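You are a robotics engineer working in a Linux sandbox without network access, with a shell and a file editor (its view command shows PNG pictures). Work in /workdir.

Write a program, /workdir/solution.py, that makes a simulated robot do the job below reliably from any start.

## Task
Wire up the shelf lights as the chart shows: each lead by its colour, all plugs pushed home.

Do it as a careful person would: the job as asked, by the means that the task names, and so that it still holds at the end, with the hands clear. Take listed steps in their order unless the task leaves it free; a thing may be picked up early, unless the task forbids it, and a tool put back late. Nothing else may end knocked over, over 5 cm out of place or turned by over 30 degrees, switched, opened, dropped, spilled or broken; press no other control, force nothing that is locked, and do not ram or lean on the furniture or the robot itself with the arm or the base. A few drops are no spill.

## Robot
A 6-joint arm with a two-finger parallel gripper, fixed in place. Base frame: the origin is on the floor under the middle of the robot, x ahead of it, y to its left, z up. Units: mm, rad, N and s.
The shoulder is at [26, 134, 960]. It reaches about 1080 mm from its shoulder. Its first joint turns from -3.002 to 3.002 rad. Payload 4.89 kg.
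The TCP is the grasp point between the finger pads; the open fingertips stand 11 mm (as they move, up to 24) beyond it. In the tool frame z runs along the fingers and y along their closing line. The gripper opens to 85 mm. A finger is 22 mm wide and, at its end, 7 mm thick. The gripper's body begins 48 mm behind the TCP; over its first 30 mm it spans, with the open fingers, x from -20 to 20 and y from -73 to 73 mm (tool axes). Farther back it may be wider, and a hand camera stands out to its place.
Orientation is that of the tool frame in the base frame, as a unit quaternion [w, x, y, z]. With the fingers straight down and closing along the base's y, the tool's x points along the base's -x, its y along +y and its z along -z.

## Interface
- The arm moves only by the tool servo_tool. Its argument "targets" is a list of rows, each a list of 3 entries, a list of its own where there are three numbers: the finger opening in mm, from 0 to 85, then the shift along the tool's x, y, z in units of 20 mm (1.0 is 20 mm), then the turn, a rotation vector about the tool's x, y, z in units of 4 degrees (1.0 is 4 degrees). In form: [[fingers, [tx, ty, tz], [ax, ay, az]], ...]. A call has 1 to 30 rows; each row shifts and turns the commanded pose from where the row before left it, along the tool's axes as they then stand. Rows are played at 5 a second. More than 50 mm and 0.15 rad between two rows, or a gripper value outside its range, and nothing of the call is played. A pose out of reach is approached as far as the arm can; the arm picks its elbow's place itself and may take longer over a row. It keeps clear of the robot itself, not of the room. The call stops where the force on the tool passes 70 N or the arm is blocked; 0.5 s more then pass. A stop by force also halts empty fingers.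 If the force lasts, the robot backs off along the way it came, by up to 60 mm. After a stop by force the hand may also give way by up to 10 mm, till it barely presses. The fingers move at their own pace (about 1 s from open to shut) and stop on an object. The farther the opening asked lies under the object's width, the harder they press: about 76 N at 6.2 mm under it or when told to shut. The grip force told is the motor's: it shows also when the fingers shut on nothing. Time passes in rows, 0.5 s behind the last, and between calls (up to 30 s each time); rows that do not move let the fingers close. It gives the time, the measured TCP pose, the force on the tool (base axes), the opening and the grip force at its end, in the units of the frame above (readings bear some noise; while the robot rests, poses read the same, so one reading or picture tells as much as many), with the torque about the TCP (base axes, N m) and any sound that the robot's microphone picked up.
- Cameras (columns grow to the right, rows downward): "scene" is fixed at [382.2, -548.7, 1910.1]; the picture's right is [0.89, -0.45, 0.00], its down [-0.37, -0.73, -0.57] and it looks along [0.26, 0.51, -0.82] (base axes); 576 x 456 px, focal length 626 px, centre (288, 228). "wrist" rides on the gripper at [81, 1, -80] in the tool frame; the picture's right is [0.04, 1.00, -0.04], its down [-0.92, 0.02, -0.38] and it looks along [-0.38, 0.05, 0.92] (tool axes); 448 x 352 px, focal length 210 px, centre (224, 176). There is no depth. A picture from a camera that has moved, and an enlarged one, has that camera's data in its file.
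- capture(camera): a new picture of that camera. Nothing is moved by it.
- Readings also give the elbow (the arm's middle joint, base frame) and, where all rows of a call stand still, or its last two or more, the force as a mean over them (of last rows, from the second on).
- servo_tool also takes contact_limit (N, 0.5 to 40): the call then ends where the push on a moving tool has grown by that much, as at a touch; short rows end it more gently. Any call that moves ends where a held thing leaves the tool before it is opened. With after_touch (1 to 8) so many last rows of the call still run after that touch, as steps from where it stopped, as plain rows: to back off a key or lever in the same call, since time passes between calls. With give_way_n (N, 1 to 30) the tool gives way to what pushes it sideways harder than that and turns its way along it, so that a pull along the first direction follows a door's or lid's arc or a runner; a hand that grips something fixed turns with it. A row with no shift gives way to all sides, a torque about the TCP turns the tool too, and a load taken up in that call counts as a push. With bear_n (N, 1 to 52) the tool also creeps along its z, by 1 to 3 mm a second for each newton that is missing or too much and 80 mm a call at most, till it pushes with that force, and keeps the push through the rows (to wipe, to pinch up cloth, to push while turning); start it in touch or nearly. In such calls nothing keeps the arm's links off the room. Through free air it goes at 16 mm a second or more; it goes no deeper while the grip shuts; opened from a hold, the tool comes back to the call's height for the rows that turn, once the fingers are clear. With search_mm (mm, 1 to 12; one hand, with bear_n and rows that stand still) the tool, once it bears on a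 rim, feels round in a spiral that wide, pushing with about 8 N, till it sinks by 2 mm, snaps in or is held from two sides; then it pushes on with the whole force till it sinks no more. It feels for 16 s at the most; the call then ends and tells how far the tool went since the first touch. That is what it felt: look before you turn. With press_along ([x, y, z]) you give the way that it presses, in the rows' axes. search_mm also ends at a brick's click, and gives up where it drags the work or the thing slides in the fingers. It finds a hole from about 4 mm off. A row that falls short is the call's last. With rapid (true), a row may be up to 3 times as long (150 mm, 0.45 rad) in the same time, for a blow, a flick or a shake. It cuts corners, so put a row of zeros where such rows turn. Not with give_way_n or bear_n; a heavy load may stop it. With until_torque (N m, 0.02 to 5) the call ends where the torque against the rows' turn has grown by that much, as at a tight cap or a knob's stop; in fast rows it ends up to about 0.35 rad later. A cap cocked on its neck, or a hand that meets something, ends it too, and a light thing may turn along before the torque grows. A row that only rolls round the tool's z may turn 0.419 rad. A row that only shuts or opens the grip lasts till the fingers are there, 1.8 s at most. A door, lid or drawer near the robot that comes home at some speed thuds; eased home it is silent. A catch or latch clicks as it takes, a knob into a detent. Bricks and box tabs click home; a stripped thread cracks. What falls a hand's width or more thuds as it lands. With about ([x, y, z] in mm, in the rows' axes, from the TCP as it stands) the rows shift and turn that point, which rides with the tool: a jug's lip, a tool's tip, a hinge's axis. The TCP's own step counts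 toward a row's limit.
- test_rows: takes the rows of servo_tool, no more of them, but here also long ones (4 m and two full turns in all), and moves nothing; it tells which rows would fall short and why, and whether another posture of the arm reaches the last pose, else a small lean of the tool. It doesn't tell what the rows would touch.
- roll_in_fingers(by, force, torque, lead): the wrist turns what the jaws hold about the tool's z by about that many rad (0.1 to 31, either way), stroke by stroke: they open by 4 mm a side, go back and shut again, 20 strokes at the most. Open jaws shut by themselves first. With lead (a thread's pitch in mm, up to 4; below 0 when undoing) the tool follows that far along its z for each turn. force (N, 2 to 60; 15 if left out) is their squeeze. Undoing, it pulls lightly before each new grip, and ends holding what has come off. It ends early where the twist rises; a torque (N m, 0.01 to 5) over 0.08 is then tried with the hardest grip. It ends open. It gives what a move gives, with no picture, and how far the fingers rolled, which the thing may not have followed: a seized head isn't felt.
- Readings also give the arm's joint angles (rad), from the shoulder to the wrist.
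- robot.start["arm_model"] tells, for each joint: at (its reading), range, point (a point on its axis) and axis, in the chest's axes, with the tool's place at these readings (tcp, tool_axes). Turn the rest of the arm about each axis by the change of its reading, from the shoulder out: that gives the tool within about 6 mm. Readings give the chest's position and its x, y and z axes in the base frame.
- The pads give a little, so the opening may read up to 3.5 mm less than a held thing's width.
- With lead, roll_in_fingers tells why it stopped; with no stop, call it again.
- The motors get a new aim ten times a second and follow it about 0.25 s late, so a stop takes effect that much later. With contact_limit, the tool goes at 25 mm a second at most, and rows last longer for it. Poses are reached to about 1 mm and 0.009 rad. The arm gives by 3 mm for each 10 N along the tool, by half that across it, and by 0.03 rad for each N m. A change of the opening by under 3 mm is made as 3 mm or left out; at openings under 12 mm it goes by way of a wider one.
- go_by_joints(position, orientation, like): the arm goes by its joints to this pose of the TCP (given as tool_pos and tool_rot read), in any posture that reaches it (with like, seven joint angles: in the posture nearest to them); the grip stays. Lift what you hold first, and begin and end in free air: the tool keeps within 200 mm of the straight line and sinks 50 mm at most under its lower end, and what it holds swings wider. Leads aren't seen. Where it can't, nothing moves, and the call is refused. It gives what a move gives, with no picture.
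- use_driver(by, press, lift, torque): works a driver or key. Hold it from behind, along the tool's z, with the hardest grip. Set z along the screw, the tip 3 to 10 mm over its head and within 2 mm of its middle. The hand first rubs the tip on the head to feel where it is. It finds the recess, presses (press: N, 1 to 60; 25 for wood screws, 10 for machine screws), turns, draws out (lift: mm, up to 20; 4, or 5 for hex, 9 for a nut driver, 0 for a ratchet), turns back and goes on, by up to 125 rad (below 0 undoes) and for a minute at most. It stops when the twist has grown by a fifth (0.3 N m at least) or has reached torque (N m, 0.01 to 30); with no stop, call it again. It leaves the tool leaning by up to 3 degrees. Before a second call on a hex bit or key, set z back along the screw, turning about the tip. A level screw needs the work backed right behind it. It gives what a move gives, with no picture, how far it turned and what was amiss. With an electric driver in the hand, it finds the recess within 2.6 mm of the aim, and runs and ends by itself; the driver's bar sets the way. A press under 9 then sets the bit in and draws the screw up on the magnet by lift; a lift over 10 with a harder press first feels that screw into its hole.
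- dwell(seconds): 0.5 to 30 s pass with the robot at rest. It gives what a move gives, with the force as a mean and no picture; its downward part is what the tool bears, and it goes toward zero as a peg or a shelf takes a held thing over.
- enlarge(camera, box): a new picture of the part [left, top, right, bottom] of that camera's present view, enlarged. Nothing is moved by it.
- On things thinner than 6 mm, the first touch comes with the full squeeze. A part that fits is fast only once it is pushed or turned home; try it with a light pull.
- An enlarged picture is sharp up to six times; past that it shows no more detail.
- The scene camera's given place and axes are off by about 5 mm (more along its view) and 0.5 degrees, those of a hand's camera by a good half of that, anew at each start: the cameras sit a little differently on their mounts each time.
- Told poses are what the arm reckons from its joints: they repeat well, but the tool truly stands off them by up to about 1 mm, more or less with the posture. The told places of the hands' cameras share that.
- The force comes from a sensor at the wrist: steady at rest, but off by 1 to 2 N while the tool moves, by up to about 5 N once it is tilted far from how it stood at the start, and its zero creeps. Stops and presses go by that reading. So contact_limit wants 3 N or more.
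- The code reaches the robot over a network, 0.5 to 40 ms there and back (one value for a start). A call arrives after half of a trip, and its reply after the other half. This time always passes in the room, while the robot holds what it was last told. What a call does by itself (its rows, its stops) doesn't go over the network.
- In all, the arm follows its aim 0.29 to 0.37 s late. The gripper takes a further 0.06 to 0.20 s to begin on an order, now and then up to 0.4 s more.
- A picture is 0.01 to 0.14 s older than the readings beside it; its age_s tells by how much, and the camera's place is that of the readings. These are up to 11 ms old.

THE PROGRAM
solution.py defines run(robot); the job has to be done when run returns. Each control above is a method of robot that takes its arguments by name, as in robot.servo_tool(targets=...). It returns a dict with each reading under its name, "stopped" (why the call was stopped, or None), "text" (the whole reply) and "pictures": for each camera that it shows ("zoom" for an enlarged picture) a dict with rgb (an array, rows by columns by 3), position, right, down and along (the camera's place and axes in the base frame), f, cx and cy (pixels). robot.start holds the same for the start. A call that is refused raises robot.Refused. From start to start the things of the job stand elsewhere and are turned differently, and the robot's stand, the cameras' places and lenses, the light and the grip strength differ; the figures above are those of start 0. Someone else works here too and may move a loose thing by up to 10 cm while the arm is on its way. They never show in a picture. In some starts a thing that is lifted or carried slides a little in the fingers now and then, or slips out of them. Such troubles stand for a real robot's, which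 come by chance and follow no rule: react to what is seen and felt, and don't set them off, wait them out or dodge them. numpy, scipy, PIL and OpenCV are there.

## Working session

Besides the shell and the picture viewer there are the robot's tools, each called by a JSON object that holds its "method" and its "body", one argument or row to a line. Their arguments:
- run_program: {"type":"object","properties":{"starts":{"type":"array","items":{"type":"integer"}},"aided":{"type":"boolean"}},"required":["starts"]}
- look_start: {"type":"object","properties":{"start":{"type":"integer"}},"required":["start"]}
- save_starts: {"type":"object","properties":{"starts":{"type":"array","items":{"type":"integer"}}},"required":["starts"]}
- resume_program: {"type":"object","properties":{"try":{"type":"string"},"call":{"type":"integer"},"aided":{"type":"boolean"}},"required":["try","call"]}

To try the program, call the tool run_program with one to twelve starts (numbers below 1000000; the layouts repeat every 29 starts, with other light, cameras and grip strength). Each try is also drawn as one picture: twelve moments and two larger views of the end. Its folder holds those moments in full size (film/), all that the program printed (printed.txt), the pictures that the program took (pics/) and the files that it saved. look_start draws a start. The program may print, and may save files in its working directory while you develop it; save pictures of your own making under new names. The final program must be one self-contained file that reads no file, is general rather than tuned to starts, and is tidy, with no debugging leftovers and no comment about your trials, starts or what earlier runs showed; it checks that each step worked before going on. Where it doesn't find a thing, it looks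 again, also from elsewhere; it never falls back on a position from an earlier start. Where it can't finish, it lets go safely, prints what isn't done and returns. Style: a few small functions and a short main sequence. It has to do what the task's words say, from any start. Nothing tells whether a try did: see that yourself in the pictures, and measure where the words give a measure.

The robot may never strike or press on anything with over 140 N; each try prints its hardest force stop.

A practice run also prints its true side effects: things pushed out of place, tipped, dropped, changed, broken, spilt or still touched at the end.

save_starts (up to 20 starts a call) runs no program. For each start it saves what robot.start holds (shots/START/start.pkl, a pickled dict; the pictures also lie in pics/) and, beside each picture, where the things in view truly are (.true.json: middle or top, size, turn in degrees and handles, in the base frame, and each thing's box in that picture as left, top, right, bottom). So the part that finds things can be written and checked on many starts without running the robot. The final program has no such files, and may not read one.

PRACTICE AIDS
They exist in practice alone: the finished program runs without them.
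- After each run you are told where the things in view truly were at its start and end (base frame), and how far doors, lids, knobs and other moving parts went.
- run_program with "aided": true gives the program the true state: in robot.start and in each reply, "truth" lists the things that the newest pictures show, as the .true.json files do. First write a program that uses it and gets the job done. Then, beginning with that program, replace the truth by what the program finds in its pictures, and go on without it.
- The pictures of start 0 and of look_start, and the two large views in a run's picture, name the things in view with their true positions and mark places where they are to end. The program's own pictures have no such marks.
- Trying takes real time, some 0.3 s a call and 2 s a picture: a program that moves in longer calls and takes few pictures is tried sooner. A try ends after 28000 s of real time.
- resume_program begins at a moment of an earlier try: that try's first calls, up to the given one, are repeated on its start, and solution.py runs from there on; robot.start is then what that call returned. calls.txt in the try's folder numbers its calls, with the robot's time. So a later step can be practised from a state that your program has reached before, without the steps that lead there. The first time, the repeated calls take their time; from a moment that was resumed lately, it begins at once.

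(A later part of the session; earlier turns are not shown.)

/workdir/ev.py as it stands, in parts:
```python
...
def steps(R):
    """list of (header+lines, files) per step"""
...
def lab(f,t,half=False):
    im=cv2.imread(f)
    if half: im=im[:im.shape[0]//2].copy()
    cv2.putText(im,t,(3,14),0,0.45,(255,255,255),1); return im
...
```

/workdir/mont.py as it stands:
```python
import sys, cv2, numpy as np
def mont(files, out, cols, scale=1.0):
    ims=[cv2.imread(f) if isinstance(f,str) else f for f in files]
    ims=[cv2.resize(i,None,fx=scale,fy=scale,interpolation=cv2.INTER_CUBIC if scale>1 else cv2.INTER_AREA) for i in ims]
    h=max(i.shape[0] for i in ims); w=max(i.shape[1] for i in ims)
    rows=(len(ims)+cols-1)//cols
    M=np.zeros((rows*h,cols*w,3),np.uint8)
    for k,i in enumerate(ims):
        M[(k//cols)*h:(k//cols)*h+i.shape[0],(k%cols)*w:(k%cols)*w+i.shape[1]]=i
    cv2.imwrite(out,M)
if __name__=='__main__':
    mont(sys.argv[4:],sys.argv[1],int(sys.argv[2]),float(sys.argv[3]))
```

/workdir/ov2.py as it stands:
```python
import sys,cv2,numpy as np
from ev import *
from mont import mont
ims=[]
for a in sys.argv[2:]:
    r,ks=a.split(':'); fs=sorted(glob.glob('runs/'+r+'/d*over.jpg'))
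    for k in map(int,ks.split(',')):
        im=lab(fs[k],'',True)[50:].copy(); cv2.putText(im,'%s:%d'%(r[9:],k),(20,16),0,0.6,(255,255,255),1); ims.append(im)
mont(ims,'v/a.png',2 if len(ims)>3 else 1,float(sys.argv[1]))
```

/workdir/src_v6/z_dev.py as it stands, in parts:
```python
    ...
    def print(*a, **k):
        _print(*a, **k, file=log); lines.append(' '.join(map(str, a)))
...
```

{"method": "run_program", "body": {
  "starts": [2003,2005,2027,2901,2903,2908,2909,2910,2911,2912,2917,2920]
}}

```text
start 2003: the program ran to its end; ended at 979 s after 500 calls; force stops 0; side effects: none; picture: runs/035_start2003/film.png
truly, at the start (base frame, mm): black lead middle [708.0, 91.0, 743.0]; black plug middle [708.0, 231.0, 746.0], turned -109.0 degrees; black plug middle [716.0, -50.0, 745.0], turned 9.0 degrees; red lead middle [653.0, 215.0, 742.0]; red plug middle [654.0, 354.0, 746.0], turned 179.0 degrees; red plug middle [671.0, 80.0, 745.0], turned -7.0 degrees; yellow lead middle [552.0, 579.0, 742.0]; yellow plug middle [557.0, 729.0, 745.0], turned -123.0 degrees; yellow plug middle [542.0, 412.0, 745.0], turned -153.0 degrees; green lead middle [636.0, 336.0, 742.0]; green plug middle [549.0, 517.0, 745.0], turned 34.0 degrees; green plug middle [723.0, 155.0, 745.0], turned 51.0 degrees; blue lead middle [527.0, 439.0, 742.0]; blue plug middle [486.0, 645.0, 745.0], turned -6.0 degrees; blue plug middle [581.0, 248.0, 745.0], turned -28.0 degrees
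truly, at the end (base frame, mm): black lead middle [542.0, 685.0, 771.0]; black plug middle [607.0, 748.0, 774.0], turned -77.0 degrees; black plug middle [627.0, 661.0, 774.0], turned -77.0 degrees; red lead middle [579.0, 548.0, 764.0]; red plug middle [637.0, 618.0, 774.0], turned 100.0 degrees; red plug middle [657.0, 528.0, 774.0], turned -45.0 degrees; yellow lead middle [608.0, 370.0, 757.0]; yellow plug middle [668.0, 482.0, 774.0], turned 83.0 degrees; yellow plug middle [712.0, 289.0, 774.0], turned 81.0 degrees; green lead middle [626.0, 298.0, 756.0]; green plug middle [677.0, 441.0, 774.0], turned -112.0 degrees; green plug middle [735.0, 191.0, 774.0], turned 101.0 degrees; blue lead middle [643.0, 226.0, 755.0]; blue plug middle [687.0, 400.0, 774.0], turned -72.0 degrees; blue plug middle [757.0, 94.0, 774.0], turned 112.0 degrees
All ten plugs are home. failed steps 0 aside 4

start 2005: the program ran to its end; ended at 870 s after 448 calls; force stops 0; side effects: lt yellow lead a on the floor; lt yellow lead b on the floor; lt blue lead a on the floor; lt blue lead b on the floor; picture: runs/035_start2005/film.png
truly, at the start (base frame, mm): black lead middle [519.0, 42.0, 747.0]; black plug middle [512.0, 179.0, 750.0], turned 1.0 degrees; black plug middle [484.0, -91.0, 750.0], turned 152.0 degrees; red lead middle [624.0, 202.0, 747.0]; red plug middle [643.0, 339.0, 750.0], turned 2.0 degrees; red plug middle [584.0, 68.0, 750.0], turned 171.0 degrees; yellow lead middle [630.0, 619.0, 748.0]; yellow plug middle [586.0, 795.0, 750.0], turned 19.0 degrees; yellow plug middle [658.0, 440.0, 750.0], turned 178.0 degrees; green lead middle [565.0, 336.0, 746.0]; green plug middle [551.0, 526.0, 750.0], turned -16.0 degrees;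 green plug middle [561.0, 149.0, 750.0], turned 156.0 degrees; blue lead middle [630.0, 468.0, 746.0]; blue plug middle [665.0, 686.0, 750.0], turned 170.0 degrees; blue plug middle [619.0, 248.0, 750.0], turned 2.0 degrees
truly, at the end (base frame, mm): black lead middle [592.0, 687.0, 769.0]; black plug middle [668.0, 736.0, 779.0], turned 88.0 degrees; black plug middle [666.0, 649.0, 779.0], turned -92.0 degrees; red lead middle [587.0, 562.0, 770.0]; red plug middle [665.0, 603.0, 779.0], turned 62.0 degrees; red plug middle [662.0, 514.0, 779.0], turned -86.0 degrees; yellow lead middle [435.0, 636.0, 7.0]; yellow plug middle [590.0, 548.0, 10.0], turned 65.0 degrees; yellow plug middle [295.0, 748.0, 10.0], turned 41.0 degrees; green lead middle [572.0, 299.0, 760.0]; green plug middle [659.0, 421.0, 779.0], turned -96.0 degrees; green plug middle [652.0, 166.0, 779.0], turned -114.0 degrees; blue lead middle [429.0, 411.0, 8.0]; blue plug middle [461.0, 249.0, 10.0], turned 141.0 degrees; blue plug middle [244.0, 477.0, 10.0], turned 94.0 degrees; wiring chart middle [896.0, 419.0, 886.0], turned -92.0 degrees
Not done: a plug has not snapped home on these leads: blue, yellow. failed steps 0 aside 6

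start 2027: the program ran to its end; ended at 989 s after 505 calls; force stops 0; side effects: none; picture: runs/035_start2027/film.png
truly, at the start (base frame, mm): black lead middle [617.0, -99.0, 748.0]; black plug middle [651.0, 37.0, 751.0], turned -10.0 degrees; black plug middle [588.0, -234.0, 751.0], turned 174.0 degrees; red lead middle [689.0, -68.0, 748.0]; red plug middle [704.0, 67.0, 751.0], turned 160.0 degrees; red plug middle [702.0, -201.0, 751.0], turned -10.0 degrees; yellow lead middle [856.0, 354.0, 747.0]; yellow plug middle [832.0, 524.0, 751.0], turned 30.0 degrees; yellow plug middle [810.0, 185.0, 751.0], turned 158.0 degrees; green lead middle [719.0, 194.0, 747.0]; green plug middle [768.0, 388.0, 751.0], turned -4.0 degrees; green plug middle [669.0, 0.0, 751.0], turned 154.0 degrees; blue lead middle [721.0, 292.0, 747.0]; blue plug middle [741.0, 512.0, 751.0], turned 3.0 degrees; blue plug middle [680.0, 76.0, 751.0], turned 4.0 degrees
truly, at the end (base frame, mm): black lead middle [812.0, 433.0, 769.0]; black plug middle [895.0, 462.0, 779.0], turned 77.0 degrees; black plug middle [876.0, 374.0, 779.0], turned -99.0 degrees; red lead middle [782.0, 295.0, 768.0]; red plug middle [865.0, 332.0, 779.0], turned 40.0 degrees; red plug middle [846.0, 240.0, 779.0], turned 61.0 degrees; yellow lead middle [732.0, 117.0, 764.0]; yellow plug middle [835.0, 195.0, 779.0], turned -102.0 degrees; yellow plug middle [793.0, 2.0, 779.0], turned -124.0 degrees; green lead middle [719.0, 50.0, 760.0]; green plug middle [827.0, 154.0, 779.0], turned -96.0 degrees; green plug middle [770.0, -96.0, 779.0], turned 150.0 degrees; blue lead middle [704.0, -23.0, 762.0]; blue plug middle [817.0, 114.0, 779.0], turned -95.0 degrees; blue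 plug middle [749.0, -194.0, 779.0], turned -113.0 degrees; wiring chart middle [1088.0, 163.0, 885.0], turned -110.0 degrees
All ten plugs are home. failed steps 0 aside 6

start 2901: the program ran to its end; ended at 958 s after 481 calls; force stops 0; side effects: none; picture: runs/035_start2901/film.png
truly, at the start (base frame, mm): black lead middle [672.0, -82.0, 737.0]; black plug middle [657.0, 57.0, 740.0], turned 179.0 degrees; black plug middle [693.0, -220.0, 740.0], turned 25.0 degrees; red lead middle [741.0, -10.0, 740.0]; red plug middle [794.0, 112.0, 741.0], turned -133.0 degrees; red plug middle [780.0, -93.0, 741.0], turned 1.0 degrees; yellow lead middle [689.0, 429.0, 737.0]; yellow plug middle [724.0, 591.0, 740.0], turned -36.0 degrees; yellow plug middle [734.0, 259.0, 740.0], turned 16.0 degrees; green lead middle [763.0, 69.0, 737.0]; green plug middle [785.0, 269.0, 740.0], turned 1.0 degrees; green plug middle [741.0, -131.0, 740.0], turned -1.0 degrees; blue lead middle [746.0, 345.0, 737.0]; blue plug middle [777.0, 548.0, 740.0], turned -29.0 degrees; blue plug middle [704.0, 154.0, 740.0], turned -49.0 degrees
truly, at the end (base frame, mm): black lead middle [772.0, 496.0, 759.0]; black plug middle [851.0, 533.0, 769.0], turned 84.0 degrees; black plug middle [843.0, 445.0, 769.0], turned 94.0 degrees; red lead middle [761.0, 358.0, 760.0]; red plug middle [839.0, 401.0, 769.0], turned 76.0 degrees; red plug middle [831.0, 310.0, 769.0], turned -98.0 degrees; yellow lead middle [733.0, 170.0, 753.0]; yellow plug middle [826.0, 262.0, 769.0], turned -93.0 degrees; yellow plug middle [809.0, 65.0, 769.0], turned 99.0 degrees; green lead middle [728.0, 102.0, 751.0]; green plug middle [823.0, 220.0, 769.0], turned -94.0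 degrees; green plug middle [800.0, -35.0, 769.0], turned 114.0 degrees; blue lead middle [724.0, 32.0, 750.0]; blue plug middle [819.0, 177.0, 769.0], turned -85.0 degrees; blue plug middle [791.0, -134.0, 769.0], turned 50.0 degrees; wiring chart middle [1059.0, 118.0, 865.0], turned -88.0 degrees
All ten plugs are home. failed steps 0 aside 5

start 2903: the program ran to its end; ended at 826 s after 424 calls; force stops 0; side effects: none; picture: runs/035_start2903/film.png
truly, at the start (base frame, mm): black lead middle [518.0, 50.0, 745.0]; black plug middle [494.0, 186.0, 748.0], turned -179.0 degrees; black plug middle [561.0, -74.0, 748.0], turned 0.0 degrees; red lead middle [604.0, 41.0, 745.0]; red plug middle [650.0, 166.0, 748.0], turned -32.0 degrees; red plug middle [650.0, -71.0, 748.0], turned -130.0 degrees; yellow lead middle [525.0, 500.0, 745.0]; yellow plug middle [532.0, 678.0, 748.0], turned 159.0 degrees; yellow plug middle [571.0, 330.0, 748.0], turned -163.0 degrees; green lead middle [599.0, 264.0, 745.0]; green plug middle [583.0, 448.0, 749.0], turned -133.0 degrees; green plug middle [539.0, 95.0, 748.0], turned -36.0 degrees; blue lead middle [452.0, 441.0, 744.0]; blue plug middle [481.0, 639.0, 748.0], turned 0.0 degrees; blue plug middle [539.0, 271.0, 748.0], turned -142.0 degrees
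truly, at the end (base frame, mm): black lead middle [538.0, 646.0, 767.0]; black plug middle [603.0, 710.0, 777.0], turned 66.0 degrees; black plug middle [614.0, 621.0, 778.0], turned -35.0 degrees; red lead middle [552.0, 520.0, 769.0]; red plug middle [620.0, 578.0, 777.0], turned 33.0 degrees; red plug middle [632.0, 487.0, 777.0], turned -83.0 degrees; yellow lead middle [567.0, 329.0, 761.0]; yellow plug middle [637.0, 439.0, 777.0], turned -85.0 degrees; yellow plug middle [663.0, 243.0, 777.0], turned 136.0 degrees; green lead middle [579.0, 262.0, 760.0]; green plug middle [643.0, 397.0, 777.0], turned 103.0 degrees; green plug middle [676.0, 143.0, 777.0], turned 107.0 degrees; blue lead middle [588.0, 189.0, 758.0]; blue plug middle [649.0, 355.0, 777.0], turned -81.0 degrees; blue plug middle [688.0, 44.0, 777.0], turned 106.0 degrees; wiring chart middle [906.0, 471.0, 867.0], turned -67.0 degrees
All ten plugs are home. failed steps 0 aside 2

start 2908: the program ran to its end; ended at 846 s after 436 calls; force stops 0; side effects: none; picture: runs/035_start2908/film.png
truly, at the start (base frame, mm): black lead middle [521.0, 37.0, 750.0]; black plug middle [513.0, 168.0, 754.0], turned 173.0 degrees; black plug middle [586.0, -66.0, 753.0], turned 21.0 degrees; red lead middle [647.0, 206.0, 752.0]; red plug middle [559.0, 308.0, 754.0], turned 20.0 degrees; red plug middle [657.0, 78.0, 753.0], turned -20.0 degrees; yellow lead middle [536.0, 583.0, 750.0]; yellow plug middle [554.0, 760.0, 753.0], turned 152.0 degrees; yellow plug middle [541.0, 404.0, 753.0], turned 1.0 degrees; green lead middle [616.0, 275.0, 750.0]; green plug middle [623.0, 461.0, 753.0], turned -18.0 degrees; green plug middle [576.0, 111.0, 753.0], turned 123.0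 degrees; blue lead middle [467.0, 542.0, 750.0]; blue plug middle [444.0, 763.0, 753.0], turned 11.0 degrees; blue plug middle [494.0, 323.0, 753.0], turned 179.0 degrees
truly, at the end (base frame, mm): black lead middle [518.0, 645.0, 772.0]; black plug middle [580.0, 713.0, 783.0], turned 99.0 degrees; black plug middle [595.0, 627.0, 783.0], turned 95.0 degrees; red lead middle [536.0, 519.0, 774.0]; red plug middle [602.0, 582.0, 783.0], turned -83.0 degrees; red plug middle [618.0, 494.0, 783.0], turned -70.0 degrees; yellow lead middle [560.0, 333.0, 767.0]; yellow plug middle [626.0, 446.0, 783.0], turned -80.0 degrees; yellow plug middle [660.0, 250.0, 783.0], turned -86.0 degrees; green lead middle [572.0, 267.0, 765.0]; green plug middle [633.0, 403.0, 783.0], turned 94.0 degrees; green plug middle [677.0, 151.0, 783.0], turned -100.0 degrees; blue lead middle [585.0, 193.0, 763.0]; blue plug middle [640.0, 360.0, 783.0], turned -76.0 degrees; blue plug middle [694.0, 53.0, 783.0], turned 108.0 degrees
All ten plugs are home. failed steps 0 aside 2

start 2909: the program ran to its end; ended at 1033 s after 525 calls; force stops 0; side effects: none; picture: runs/035_start2909/film.png
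truly, at the start (base frame, mm): black lead middle [687.0, 258.0, 735.0]; black plug middle [669.0, 396.0, 738.0], turned -177.0 degrees; black plug middle [724.0, 131.0, 738.0], turned 22.0 degrees; red lead middle [640.0, 210.0, 735.0]; red plug middle [637.0, 348.0, 738.0], turned -163.0 degrees; red plug middle [640.0, 71.0, 738.0], turned 20.0 degrees; yellow lead middle [588.0, 672.0, 734.0]; yellow plug middle [593.0, 846.0, 738.0], turned -18.0 degrees; yellow plug middle [628.0, 499.0, 738.0], turned 10.0 degrees; green lead middle [676.0, 457.0, 739.0]; green plug middle [642.0, 653.0, 738.0], turned -176.0 degrees; green plug middle [738.0, 286.0, 792.0], turned 105.0 degrees; blue lead middle [540.0, 583.0, 734.0]; blue plug middle [499.0, 783.0, 738.0], turned 40.0 degrees; blue plug middle [534.0, 375.0, 738.0], turned -147.0 degrees
truly, at the end (base frame, mm): black lead middle [580.0, 747.0, 757.0]; black plug middle [645.0, 808.0, 767.0], turned 96.0 degrees; black plug middle [657.0, 720.0, 767.0], turned -82.0 degrees; red lead middle [593.0, 623.0, 756.0]; red plug middle [662.0, 676.0, 766.0], turned -33.0 degrees; red plug middle [674.0, 586.0, 767.0], turned -83.0 degrees; yellow lead middle [608.0, 428.0, 753.0]; yellow plug middle [679.0, 538.0, 767.0], turned -85.0 degrees; yellow plug middle [706.0, 341.0, 767.0], turned -117.0 degrees; green lead middle [619.0, 360.0, 752.0]; green plug middle [685.0, 496.0, 766.0], turned 97.0 degrees; green plug middle [718.0, 242.0, 767.0], turned 97.0 degrees; blue lead middle [628.0, 291.0, 746.0]; blue plug middle [691.0, 454.0, 766.0], turned -11.0 degrees; blue plug middle [730.0, 143.0, 766.0], turned -126.0 degrees
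All ten plugs are home. failed steps 1 aside 5

start 2910: the program ran to its end; ended at 1410 s after 765 calls; force stops 0; side effects: lt blue lead a on the floor; lt blue lead b on the floor; picture: runs/035_start2910/film.png
truly, at the start (base frame, mm): black lead middle [524.0, 32.0, 747.0]; black plug middle [513.0, 172.0, 750.0], turned 9.0 degrees; black plug middle [533.0, -109.0, 750.0], turned 9.0 degrees; red lead middle [564.0, 16.0, 747.0]; red plug middle [594.0, 142.0, 750.0], turned -31.0 degrees; red plug middle [631.0, -77.0, 750.0], turned -120.0 degrees; yellow lead middle [503.0, 505.0, 748.0]; yellow plug middle [480.0, 677.0, 750.0], turned -155.0 degrees; yellow plug middle [552.0, 336.0, 750.0], turned 5.0 degrees; green lead middle [534.0, 258.0, 747.0]; green plug middle [512.0, 456.0, 750.0], turned 10.0 degrees; green plug middle [490.0, 81.0, 750.0], turned -88.0 degrees; blue lead middle [482.0, 505.0, 747.0]; blue plug middle [463.0, 725.0, 750.0], turned 10.0 degrees; blue plug middle [506.0, 286.0, 750.0], turned 170.0 degrees
truly, at the end (base frame, mm): black lead middle [521.0, 626.0, 770.0]; black plug middle [590.0, 669.0, 779.0], turned -40.0 degrees; black plug middle [600.0, 581.0, 779.0], turned -86.0 degrees; red lead middle [549.0, 461.0, 770.0]; red plug middle [607.0, 537.0, 779.0], turned -67.0 degrees; red plug middle [618.0, 447.0, 779.0], turned -83.0 degrees; yellow lead middle [552.0, 290.0, 764.0]; yellow plug middle [624.0, 399.0, 779.0], turned -84.0 degrees; yellow plug middle [647.0, 202.0, 779.0], turned -30.0 degrees; green lead middle [562.0, 221.0, 761.0]; green plug middle [629.0, 357.0, 780.0], turned 126.0 degrees; green plug middle [660.0, 103.0, 779.0], turned 87.0 degrees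; blue lead middle [273.0, 379.0, 14.0]; blue plug middle [457.0, 396.0, 10.0], turned -105.0 degrees; blue plug middle [254.0, 378.0, 11.0], turned 119.0 degrees
Not done: a plug has not snapped home on these leads: blue. failed steps 5 aside 8

start 2911: the program ran to its end; ended at 1006 s after 504 calls; force stops 0; side effects: none; picture: runs/035_start2911/film.png
truly, at the start (base frame, mm): black lead middle [546.0, 54.0, 751.0]; black plug middle [508.0, 187.0, 754.0], turned -162.0 degrees; black plug middle [563.0, -86.0, 754.0], turned 10.0 degrees; red lead middle [622.0, 79.0, 751.0]; red plug middle [576.0, 208.0, 754.0], turned -169.0 degrees; red plug middle [640.0, -48.0, 754.0], turned -25.0 degrees; yellow lead middle [671.0, 454.0, 751.0]; yellow plug middle [643.0, 630.0, 754.0], turned 17.0 degrees; yellow plug middle [681.0, 279.0, 754.0], turned -172.0 degrees; green lead middle [621.0, 218.0, 752.0]; green plug middle [571.0, 393.0, 754.0], turned 56.0 degrees; green plug middle [661.0, 44.0, 754.0], turned -123.0 degrees; blue lead middle [546.0, 500.0, 750.0]; blue plug middle [565.0, 720.0, 754.0], turned 1.0 degrees; blue plug middle [531.0, 280.0, 754.0], turned 160.0 degrees
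truly, at the end (base frame, mm): black lead middle [632.0, 611.0, 774.0]; black plug middle [709.0, 655.0, 783.0], turned 85.0 degrees; black plug middle [705.0, 567.0, 783.0], turned -93.0 degrees; red lead middle [631.0, 467.0, 776.0]; red plug middle [702.0, 523.0, 783.0], turned 110.0 degrees; red plug middle [697.0, 431.0, 783.0], turned 90.0 degrees; yellow lead middle [606.0, 286.0, 771.0]; yellow plug middle [694.0, 383.0, 783.0], turned 87.0 degrees; yellow plug middle [682.0, 185.0, 783.0], turned 83.0 degrees; green lead middle [602.0, 221.0, 764.0]; green plug middle [692.0, 341.0, 783.0], turned -67.0 degrees; green plug middle [677.0, 86.0, 783.0], turned -174.0 degrees; blue lead middle [597.0, 146.0, 765.0]; blue plug middle [688.0, 298.0, 783.0], turned 13.0 degrees; blue plug middle [671.0, -14.0, 783.0], turned 103.0 degrees; wiring chart middle [944.0, 419.0, 878.0], turned -84.0 degrees
All ten plugs are home. failed steps 0 aside 5

start 2912: the program ran to its end; ended at 1000 s after 504 calls; force stops 0; side effects: none; picture: runs/035_start2912/film.png
truly, at the start (base frame, mm): black lead middle [483.0, 156.0, 750.0]; black plug middle [445.0, 291.0, 753.0], turned 37.0 degrees; black plug middle [523.0, 25.0, 753.0], turned 47.0 degrees; red lead middle [593.0, 261.0, 750.0]; red plug middle [569.0, 400.0, 753.0], turned 16.0 degrees; red plug middle [606.0, 121.0, 753.0], turned 177.0 degrees; yellow lead middle [507.0, 579.0, 751.0]; yellow plug middle [512.0, 754.0, 753.0], turned -3.0 degrees; yellow plug middle [570.0, 429.0, 753.0], turned 34.0 degrees; green lead middle [542.0, 388.0, 750.0]; green plug middle [540.0, 588.0, 753.0], turned 2.0 degrees; green plug middle [570.0, 189.0, 753.0], turned -170.0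 degrees; blue lead middle [412.0, 672.0, 750.0]; blue plug middle [341.0, 880.0, 753.0], turned 18.0 degrees; blue plug middle [503.0, 472.0, 753.0], turned 62.0 degrees
truly, at the end (base frame, mm): black lead middle [436.0, 761.0, 772.0]; black plug middle [501.0, 816.0, 782.0], turned 99.0 degrees; black plug middle [520.0, 729.0, 782.0], turned -81.0 degrees; red lead middle [478.0, 657.0, 791.0]; red plug middle [529.0, 686.0, 782.0], turned 103.0 degrees; red plug middle [550.0, 597.0, 782.0], turned -78.0 degrees; yellow lead middle [505.0, 426.0, 768.0]; yellow plug middle [559.0, 550.0, 782.0], turned -78.0 degrees; yellow plug middle [603.0, 356.0, 782.0], turned -86.0 degrees; green lead middle [516.0, 368.0, 764.0]; green plug middle [569.0, 508.0, 782.0], turned 113.0 degrees; green plug middle [625.0, 259.0, 782.0], turned 117.0 degrees; blue lead middle [534.0, 296.0, 763.0]; blue plug middle [579.0, 467.0, 782.0], turned -67.0 degrees; blue plug middle [647.0, 161.0, 782.0], turned 109.0 degrees; wiring chart middle [810.0, 543.0, 883.0], turned -81.0 degrees
All ten plugs are home. failed steps 1 aside 5

start 2917: the program ran to its end; ended at 883 s after 444 calls; force stops 0; side effects: none; picture: runs/035_start2917/film.png
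truly, at the start (base frame, mm): black lead middle [475.0, 249.0, 742.0]; black plug middle [435.0, 384.0, 745.0], turned -168.0 degrees; black plug middle [513.0, 113.0, 745.0], turned 20.0 degrees; red lead middle [514.0, 344.0, 742.0]; red plug middle [523.0, 484.0, 745.0], turned 173.0 degrees; red plug middle [501.0, 204.0, 745.0], turned 0.0 degrees; yellow lead middle [422.0, 785.0, 742.0]; yellow plug middle [451.0, 949.0, 745.0], turned 156.0 degrees; yellow plug middle [490.0, 644.0, 746.0], turned 34.0 degrees; green lead middle [511.0, 497.0, 742.0]; green plug middle [512.0, 696.0, 745.0], turned 12.0 degrees; green plug middle [541.0, 304.0, 746.0], turned -120.0 degrees; blue lead middle [356.0, 647.0, 741.0]; blue plug middle [344.0, 863.0, 745.0], turned -163.0 degrees; blue plug middle [410.0, 448.0, 745.0], turned 60.0 degrees
truly, at the end (base frame, mm): black lead middle [421.0, 825.0, 766.0]; black plug middle [485.0, 887.0, 774.0], turned 102.0 degrees; black plug middle [504.0, 800.0, 774.0], turned -77.0 degrees; red lead middle [450.0, 692.0, 766.0]; red plug middle [513.0, 757.0, 774.0], turned 88.0 degrees; red plug middle [533.0, 667.0, 774.0], turned -78.0 degrees; yellow lead middle [484.0, 499.0, 760.0]; yellow plug middle [543.0, 620.0, 774.0], turned -98.0 degrees; yellow plug middle [584.0, 426.0, 774.0], turned 104.0 degrees; green lead middle [498.0, 436.0, 758.0]; green plug middle [551.0, 579.0, 774.0], turned 102.0 degrees; green plug middle [604.0, 329.0, 774.0], turned 98.0 degrees; blue lead middle [512.0, 370.0, 756.0]; blue plug middle [560.0, 537.0, 774.0], turned 17.0 degrees; blue plug middle [626.0, 231.0, 774.0], turned 112.0 degrees
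All ten plugs are home. failed steps 0 aside 3

start 2920: the program ran to its end; ended at 1095 s after 555 calls; force stops 0; side effects: none; picture: runs/035_start2920/film.png
truly, at the start (base frame, mm): black lead middle [525.0, 244.0, 741.0]; black plug middle [453.0, 358.0, 744.0], turned 26.0 degrees; black plug middle [563.0, 114.0, 744.0], turned -178.0 degrees; red lead middle [570.0, 287.0, 741.0]; red plug middle [483.0, 379.0, 744.0], turned 44.0 degrees; red plug middle [617.0, 160.0, 744.0], turned -169.0 degrees; yellow lead middle [507.0, 656.0, 740.0]; yellow plug middle [455.0, 823.0, 744.0], turned 72.0 degrees; yellow plug middle [535.0, 478.0, 744.0], turned 29.0 degrees; green lead middle [514.0, 427.0, 741.0]; green plug middle [453.0, 611.0, 744.0], turned 7.0 degrees; green plug middle [601.0, 256.0, 744.0], turned 167.0 degrees; blue lead middle [337.0, 703.0, 738.0]; blue plug middle [400.0, 884.0, 744.0], turned -47.0 degrees; blue plug middle [433.0, 536.0, 744.0], turned -129.0 degrees
truly, at the end (base frame, mm): black lead middle [465.0, 736.0, 763.0]; black plug middle [506.0, 819.0, 772.0], turned 104.0 degrees; black plug middle [529.0, 733.0, 772.0], turned -74.0 degrees; red lead middle [484.0, 616.0, 764.0]; red plug middle [539.0, 692.0, 772.0], turned -70.0 degrees; red plug middle [564.0, 601.0, 772.0], turned -75.0 degrees; yellow lead middle [521.0, 437.0, 757.0]; yellow plug middle [627.0, 365.0, 772.0], turned 108.0 degrees; green lead middle [544.0, 368.0, 754.0]; green plug middle [587.0, 516.0, 772.0], turned -72.0 degrees; green plug middle [653.0, 268.0, 772.0], turned -79.0 degrees; blue lead middle [560.0, 302.0, 755.0]; blue plug middle [598.0, 475.0, 772.0], turned -71.0 degrees; blue plug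 middle [679.0, 172.0, 772.0], turned -94.0 degrees; wiring chart middle [827.0, 556.0, 863.0], turned -80.0 degrees
All ten plugs are home. failed steps 0 aside 7
```

```bash
cd /workdir && cat sm.py; python3 sm.py 035_start2005:0:14; python3 ov2.py 0.7 035_start2005:0,1,2,3,4,5,6,7,8,9
```

```text
import sys,re
from ev import *
def brief(h):
    L=h.split('\n'); s=re.sub(r'array|[\(\)\[\]\',]| t [\d.]+','',L[0]); s=re.sub(r'\s+',' ',s).replace('True','F').replace('False','-').replace('. 5.','').replace('. ',' ')
    for l in L[1:]:
        l=l.strip()
        if l.startswith('recheck'): s+=' | rc '+('None' if 'None' in l else l.split('), ')[-1][:-1].replace('True','F').replace('False','-'))
        elif l.startswith('touch'): s+=' t'+l.split()[1]+(' w'+l.split()[-1] if 'width' in l and 'FAILED' not in l else '')
        elif l.startswith('aside'): s+=' aside'+re.sub(r'\s+',' ',l[5:]).replace('30.]','').replace('16.]','').replace('[','')
        elif l.startswith('tail'): s+=' tail'+re.sub(r'\s+',' ',l[8:]).split('5.]')[0].replace('[','')
        elif l.startswith(('seat','search','again','FAILED','closer')): s+=' '+' '.join(l.split()[:2])
        elif l.startswith('[call'): s+=' !'+l.split()[1]
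    return s
if __name__=='__main__':
  for a in sys.argv[1:]:
    r,i,j=a.split(':'); print('==',r)
    for h,g in steps('runs/'+r)[int(i):int(j)]: print(brief(h))
== 035_start2005
0 red -47 99 1.07 180 - -2.0 | rc 0.99, - t-0.0 w3.3 aside -144. -100.  1.11
1 yellow -49 548 5.08 180 - -2.0 | rc 0.99, - t0.2 w3.0 aside -164. 700.  -0.92
2 yellow -170 716 1.94 162 - -2.0 | rc 0.99, - t0.1 w3.0 aside -84. 540.  2.05 hangs
3 yellow -61 491 5.1 138 - -2.0 | rc 0.99, - t0.1 w3.7 aside -184. 660.  -0.95 !148
4 blue -199 572 2.3 136 - -2.0 | rc 1.0, - t-0.0 w3.0 aside -64. 430.  2.34 hangs !169
5 black -156 112 1.57 0 F 0.0 | rc 0.77, F t-0.0 w12.9 tail -81. 451.  seat 0
6 black -96 452 5.02 0 F 0.7 | rc 0.9, F t3.8 w12.9 aside -74. 460.  5.02
7 black -76 458 5.18 0 F 0.0 | rc 0.98, F t-0.0 w12.9 seat 1
8 red -86 64 1.15 0 F 0.0 | rc 0.96, F t-0.0 w12.9 tail -124. 339.  seat 2
9 red -145 339 5.05 0 F 0.0 | rc 0.97, F t0.2 w12.9 seat 3
10 None
11 None
12 green -88 191 3.98 0 F 6.0 | rc 0.96, F t0.1 w12.9 tail -152. 413.  seat 8
13 green -155 425 1.39 0 F 0.0 | rc 0.95, F t0.1 w12.9 seat 5
```

View /workdir/v/a.png

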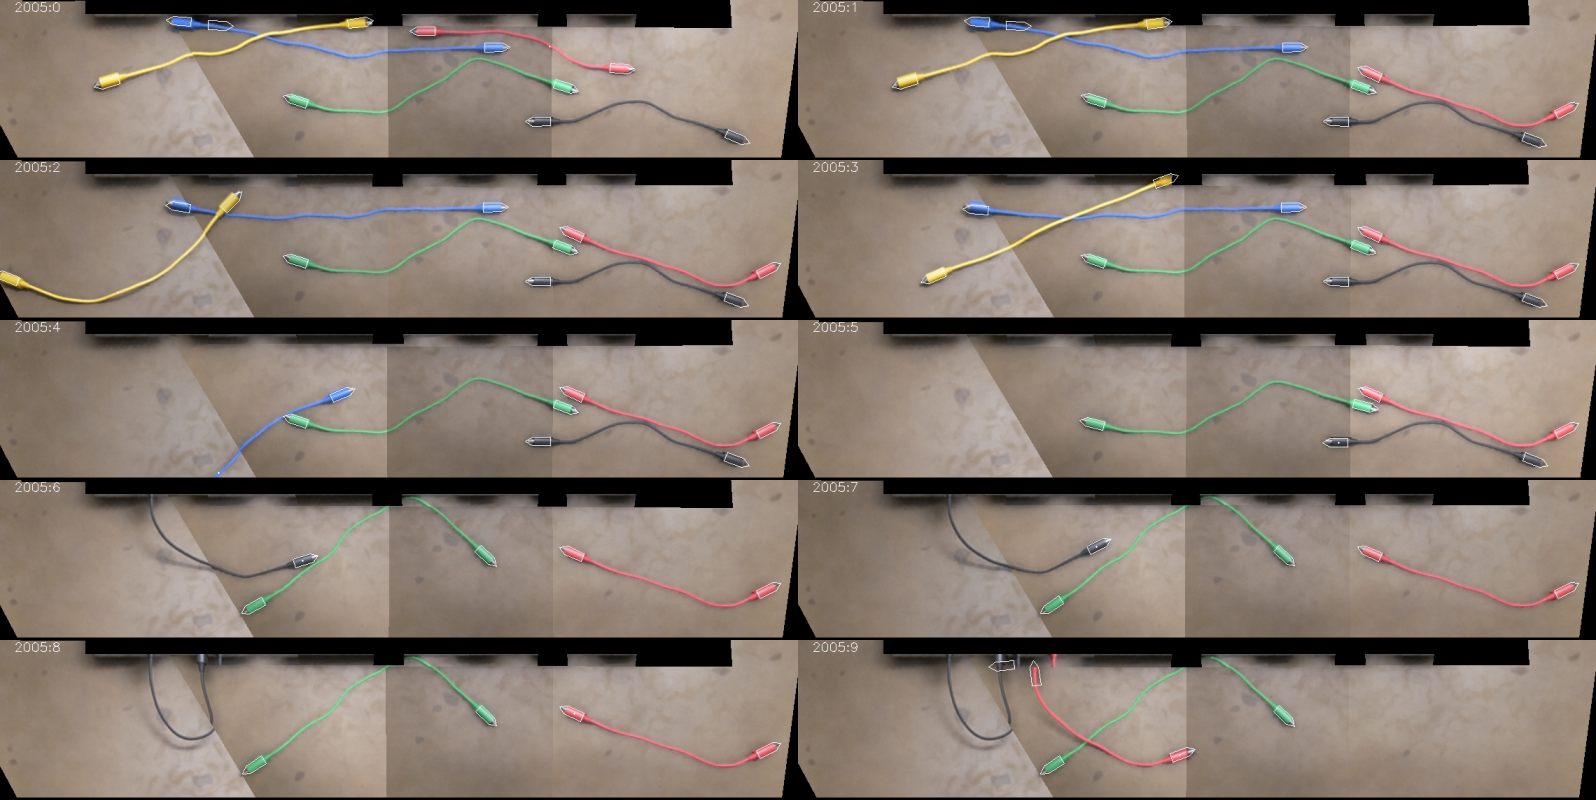

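```bash
cd /workdir && cat ev.py; python3 - <<'E'
from ev import *
for h,g in steps('runs/035_start2005')[3:5]: print(h[:900])
E
sed -n '143,152p;164,172p' runs/035_start2005/calls.txt | cut -c1-160; python3 sm.py 035_start2910:0:24; python3 ov2.py 0.7 035_start2910:0,1,2,3,4,5,6,7,8,9,10,11
```

```text
import glob,re,os,cv2
def steps(R):
    """list of (header+lines, files) per step"""
    txt=open(R+'/log.txt').read()
    parts=re.split(r'\n(?=\d+ t )',txt)[1:]
    fs=sorted(f for f in glob.glob(R+'/d[0-9][0-9][0-9]_*') if not f.endswith('pkl'))
    groups=[]
    for f in fs:
        if 'over' in f: groups.append([])
        if groups: groups[-1].append(f)
    return list(zip(parts,groups))
def lab(f,t,half=False):
    im=cv2.imread(f)
    if half: im=im[:im.shape[0]//2].copy()
    cv2.putText(im,t,(3,14),0,0.45,(255,255,255),1); return im
def callof(R,f):
    import numpy as np
    im=cv2.imread(glob.glob(R+'/'+f+'*.png')[0])
    for p in glob.glob(R+'/pics/*zoom.png'):
        q=cv2.imread(p)
        if q.shape==im.shape and np.abs(q.astype(int)-im).mean()<0.5: return p
def inhand(f,t=''):
    import pickle,numpy as np,solution as S
    d=pickle.load(open(f[:-3]+'pkl','rb')); v=S.View(**d['view']); im=v.rgb[...,::-1].copy()
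    c=d['pos']+d['axes']@d['held']; a=S.heading(d['angles'][0]); l=d['axes'][:,1]; u=np.cross(a,l)
    for x,r in ((13,6.25),(-13,6.25),(22.5,2.5),(-23,3)):
        P=v.project(np.array([c+a*x+r*(l*np.cos(k)+u*np.sin(k)) for k in np.linspace(0,6.28,24)]))
        cv2.polylines(im,[P.round().astype(int)],True,(255,255,255))
    P=v.project(np.array([d['pos']+d['axes']@[x,y,24] for x,y in ((11,13),(11,-13),(-11,-13),(-11,13))]))
    cv2.polylines(im,[P.round().astype(int)],True,(0,255,255))
    cv2.putText(im,f[5:-4]+t,(3,18),0,0.6,(255,255,255),1)
    return im
def callno(R,f):
    p=callof(R,f); ps=sorted(glob.glob(R+'/pics/*zoom.png'),key=lambda f:int(f.split('/')[-1].split('_')[0]))
    return [l for l in open(R+'/calls.txt') if 'enlarge' in l][ps.index(p)].strip()
3 t 224.7 ('yellow', array([-61., 491.,   5.]), 5.1, 138, False, -2.0)
   recheck (array([-60.2, 487. ,   2.2]), array([5.1, 0. , 0. ]), 0.99, False)
   touch 0.1 off [ 0.9 -0.   0.2] width 3.7
   aside [-184.  660.   16.] -0.95 
   [call 148 t 260  ['heard: thud, thud'] F [-0.6, -0.2, 0.0] w 20.4]
4 t 271.7 ('blue', array([-199.,  572.,    5.]), 2.3, 136, False, -2.0)
   recheck (array([-195.6,  566.5,    2.2]), array([2.3, 0. , 0. ]), 1.0, False)
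   touch -0.0 off [ 0.1 -0.3  0. ] width 3.0
   aside [-64. 430.  16.] 2.34 hangs
   [call 169 t 312  ['heard: thud, thud'] F [-0.2, 0.2, -0.1] w 19.6]
143 241.1 s enlarge
144 242.3 s servo_tool
145 251.5 s servo_tool
146 253.2 s servo_tool
147 254.8 s servo_tool
148 260.5 s servo_tool
149 263.8 s servo_tool
150 263.8 s enlarge
151 267.0 s servo_tool
152 267.0 s enlarge
164 291.1 s enlarge
165 294.2 s servo_tool
166 302.7 s servo_tool
167 304.3 s servo_tool
168 306.0 s servo_tool
169 311.7 s servo_tool
170 318.1 s servo_tool
171 318.2 s enlarge
172 321.3 s servo_tool
== 035_start2910
0 black -153 189 1.57 0 F 0.0 | rc 0.8, F t0.2 w12.3 tail -63. 446.  seat 0
1 black -145 541 4.81 78 - 1.0 | rc 0.83, - t-0.2 w3.2 aside -105. 600.  -2.2
2 black -134 494 4.63 0 F 0.8 | rc 0.78, F t0.3 w13.7 !163 seat 1
3 blue -36 575 5.85 156 - -1.5 | rc None FAILED take
4 red -74 147 0.86 0 F 0.2 | rc 0.99, F t1.4 w12.3 tail -151. 359.  seat 2
5 red -125 337 4.89 0 F 0.7 | rc 1.0, F t2.7 w12.7 aside -155. 340.  4.9
6 red -155 343 4.71 0 F 0.0 | rc 1.0, F t-0.1 w13.1 seat 3
7 None
8 blue -138 814 1.48 0 - 4.3 | rc 0.97, F t0.1 w12.7 aside -145. 760.  1.48
9 None
10 blue -87 568 5.93 210 - 1.2 | rc None FAILED take
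11 None
12 blue -52 563 6.29 174 - 1.4 | rc None FAILED take
13 None
14 blue -82 566 5.98 204 - 2.9 | rc None FAILED take
15 None
16 blue -52 563 6.27 174 - 2.2 | rc None FAILED take
17 None
18 blue -148 764 1.31 0 - 4.5 | rc 1.0, F t0.0 w12.7 aside -145. 730.  1.31
19 None
20 blue -79 559 6.18 198 - 3.4 | rc 0.95, - t0.1 w2.1 aside -125. 370.  1.29 closer [-203.
21 blue -197 390 2.98 136 - 1.0 | rc 0.96, - t0.0 w1.1 aside -65. 250.  2.32 hangs closer [-203.
22 blue -198 293 2.91 136 - 1.0 | rc 0.98, - t0.0 w0.8 aside -65. 150.  2.31 hangs closer [-203.
23 blue -197 195 2.86 136 - 1.0 | rc 0.99, - t0.2 w1.1 aside -65. 330.  -2.32 hangs !519
```

View /workdir/v/a.png

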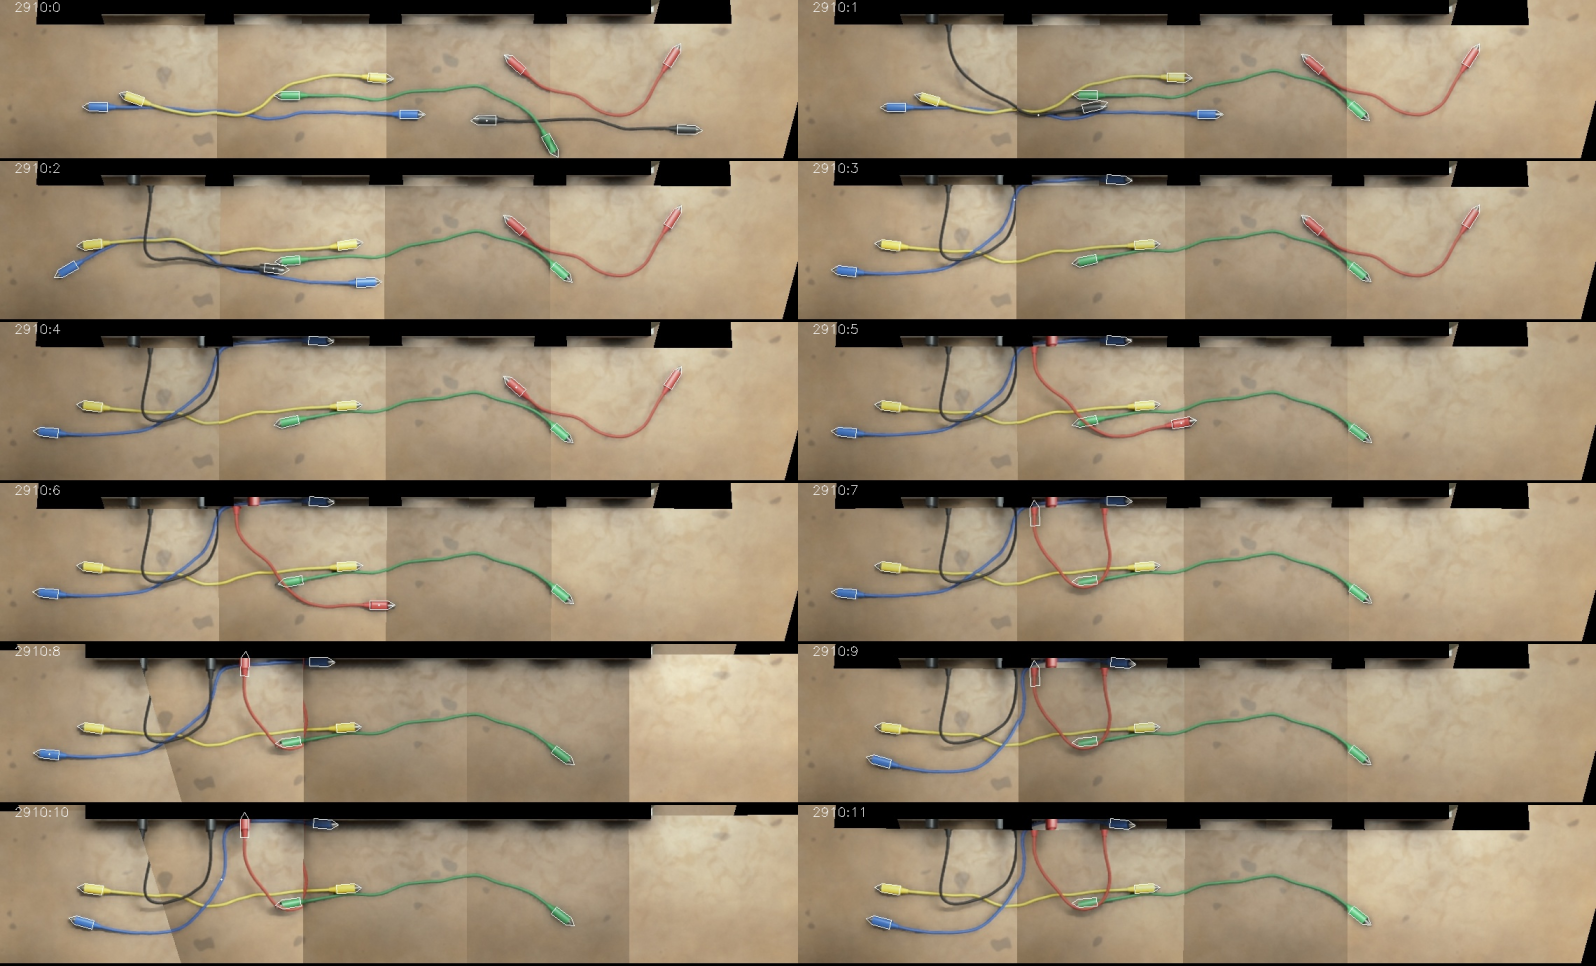

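```bash
cd /workdir && python3 - <<'E'
from ev import *
from mont import mont
ims=[]
for R,ks in (('runs/035_start2005',(3,4)),('runs/035_start2910',(1,2,20,21,22,23))):
    st=steps(R)
    for k in ks:
        h,g=st[k]
        if '2910' in R: print(h[:500])
        for f in g:
            if 'close' in f: ims.append(cv2.resize(lab(f,R[-4:]+':%d'%k,True),(300,300)))
            elif 'taken' in f or 'before' in f: ims.append(cv2.resize(lab(f,R[-4:]+':%d'%k),(380,300)))
mont(ims,'v/b.png',5,0.8)
E
python3 ov2.py 0.7 035_start2910:20,21,22,23
```

```text
1 t 168.4 ('black', array([-145.,  541.,    5.]), 4.81, 78, False, 1.0)
   recheck (array([-144.8,  545. ,    2.2]), array([4.7, 0. , 0. ]), 0.83, False)
   touch -0.2 off [-0.1  0.2 -0.1] width 3.2
   aside [-105.  600.   16.] -2.2 
2 t 212.7 ('black', array([-134.,  494.,    5.]), 4.63, 0, True, 0.8)
   recheck (array([-135.2,  492.5,    6.2]), array([4.6, 0.5, 0. ]), 0.78, True)
   touch 0.3 off [-1.   0.7  0.4] width 13.7
   push snap False 1.3 [-12.1  -4.3   2. ] 13.7
      press False 0.7 [-18.9  -5.5   3.1] 13.7 0.47
      press False -0.7 [-23.3  -3.3   3.4] 13.7 0.46
      press False -0.7 [-25.9  -3.6   3.9] 13.7 0.46
      press False -1.0 [-27.5  -2.7   1.8] 13.7 0.46
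      press False -1.2 [-30.2  -2.1   2.1] 13
20 t 769.7 ('blue', array([-79., 559.,   5.]), 6.18, 198, False, 3.4)
   recheck (array([-71.5, 557.5,   2.2]), array([6.3, 0.1, 0. ]), 0.95, False)
   touch 0.1 off [0.5 0.3 0.1] width 2.1
   aside [-125.  370.   16.] 1.29 
   closer [-203.  391.    5.] 1.0 130
21 t 818.7 ('blue', array([-197.,  390.,    5.]), 2.98, 136, False, 1.0)
   recheck (array([-195.3,  389. ,    2.2]), array([3., 0., 0.]), 0.96, False)
   touch 0.0 off [ 0.5 -0.1  0.1] width 1.1
   aside [-65. 250.  16.] 2.32 hangs
   closer [-203.  295.    5.] 1.0 130
22 t 874.7 ('blue', array([-198.,  293.,    5.]), 2.91, 136, False, 1.0)
   recheck (array([-193.9,  292.1,    2.2]), array([2.9, 0. , 0. ]), 0.98, False)
   touch 0.0 off [-1.1  0.1  0.2] width 0.8
   aside [-65. 150.  16.] 2.31 hangs
   closer [-203.  197.    5.] 1.0 130
23 t 930.2 ('blue', array([-197.,  195.,    5.]), 2.86, 136, False, 1.0)
   recheck (array([-191.9,  193.2,    2.2]), array([2.9, 0. , 0. ]), 0.99, False)
   touch 0.2 off [-0.3  0.   0.3] width 1.1
   aside [-65. 330.  16.] -2.32 hangs
   [call 519 t 978  ['heard: thud, thud'] F [-0.9, -0.6, -0.2] w 20.3]
```

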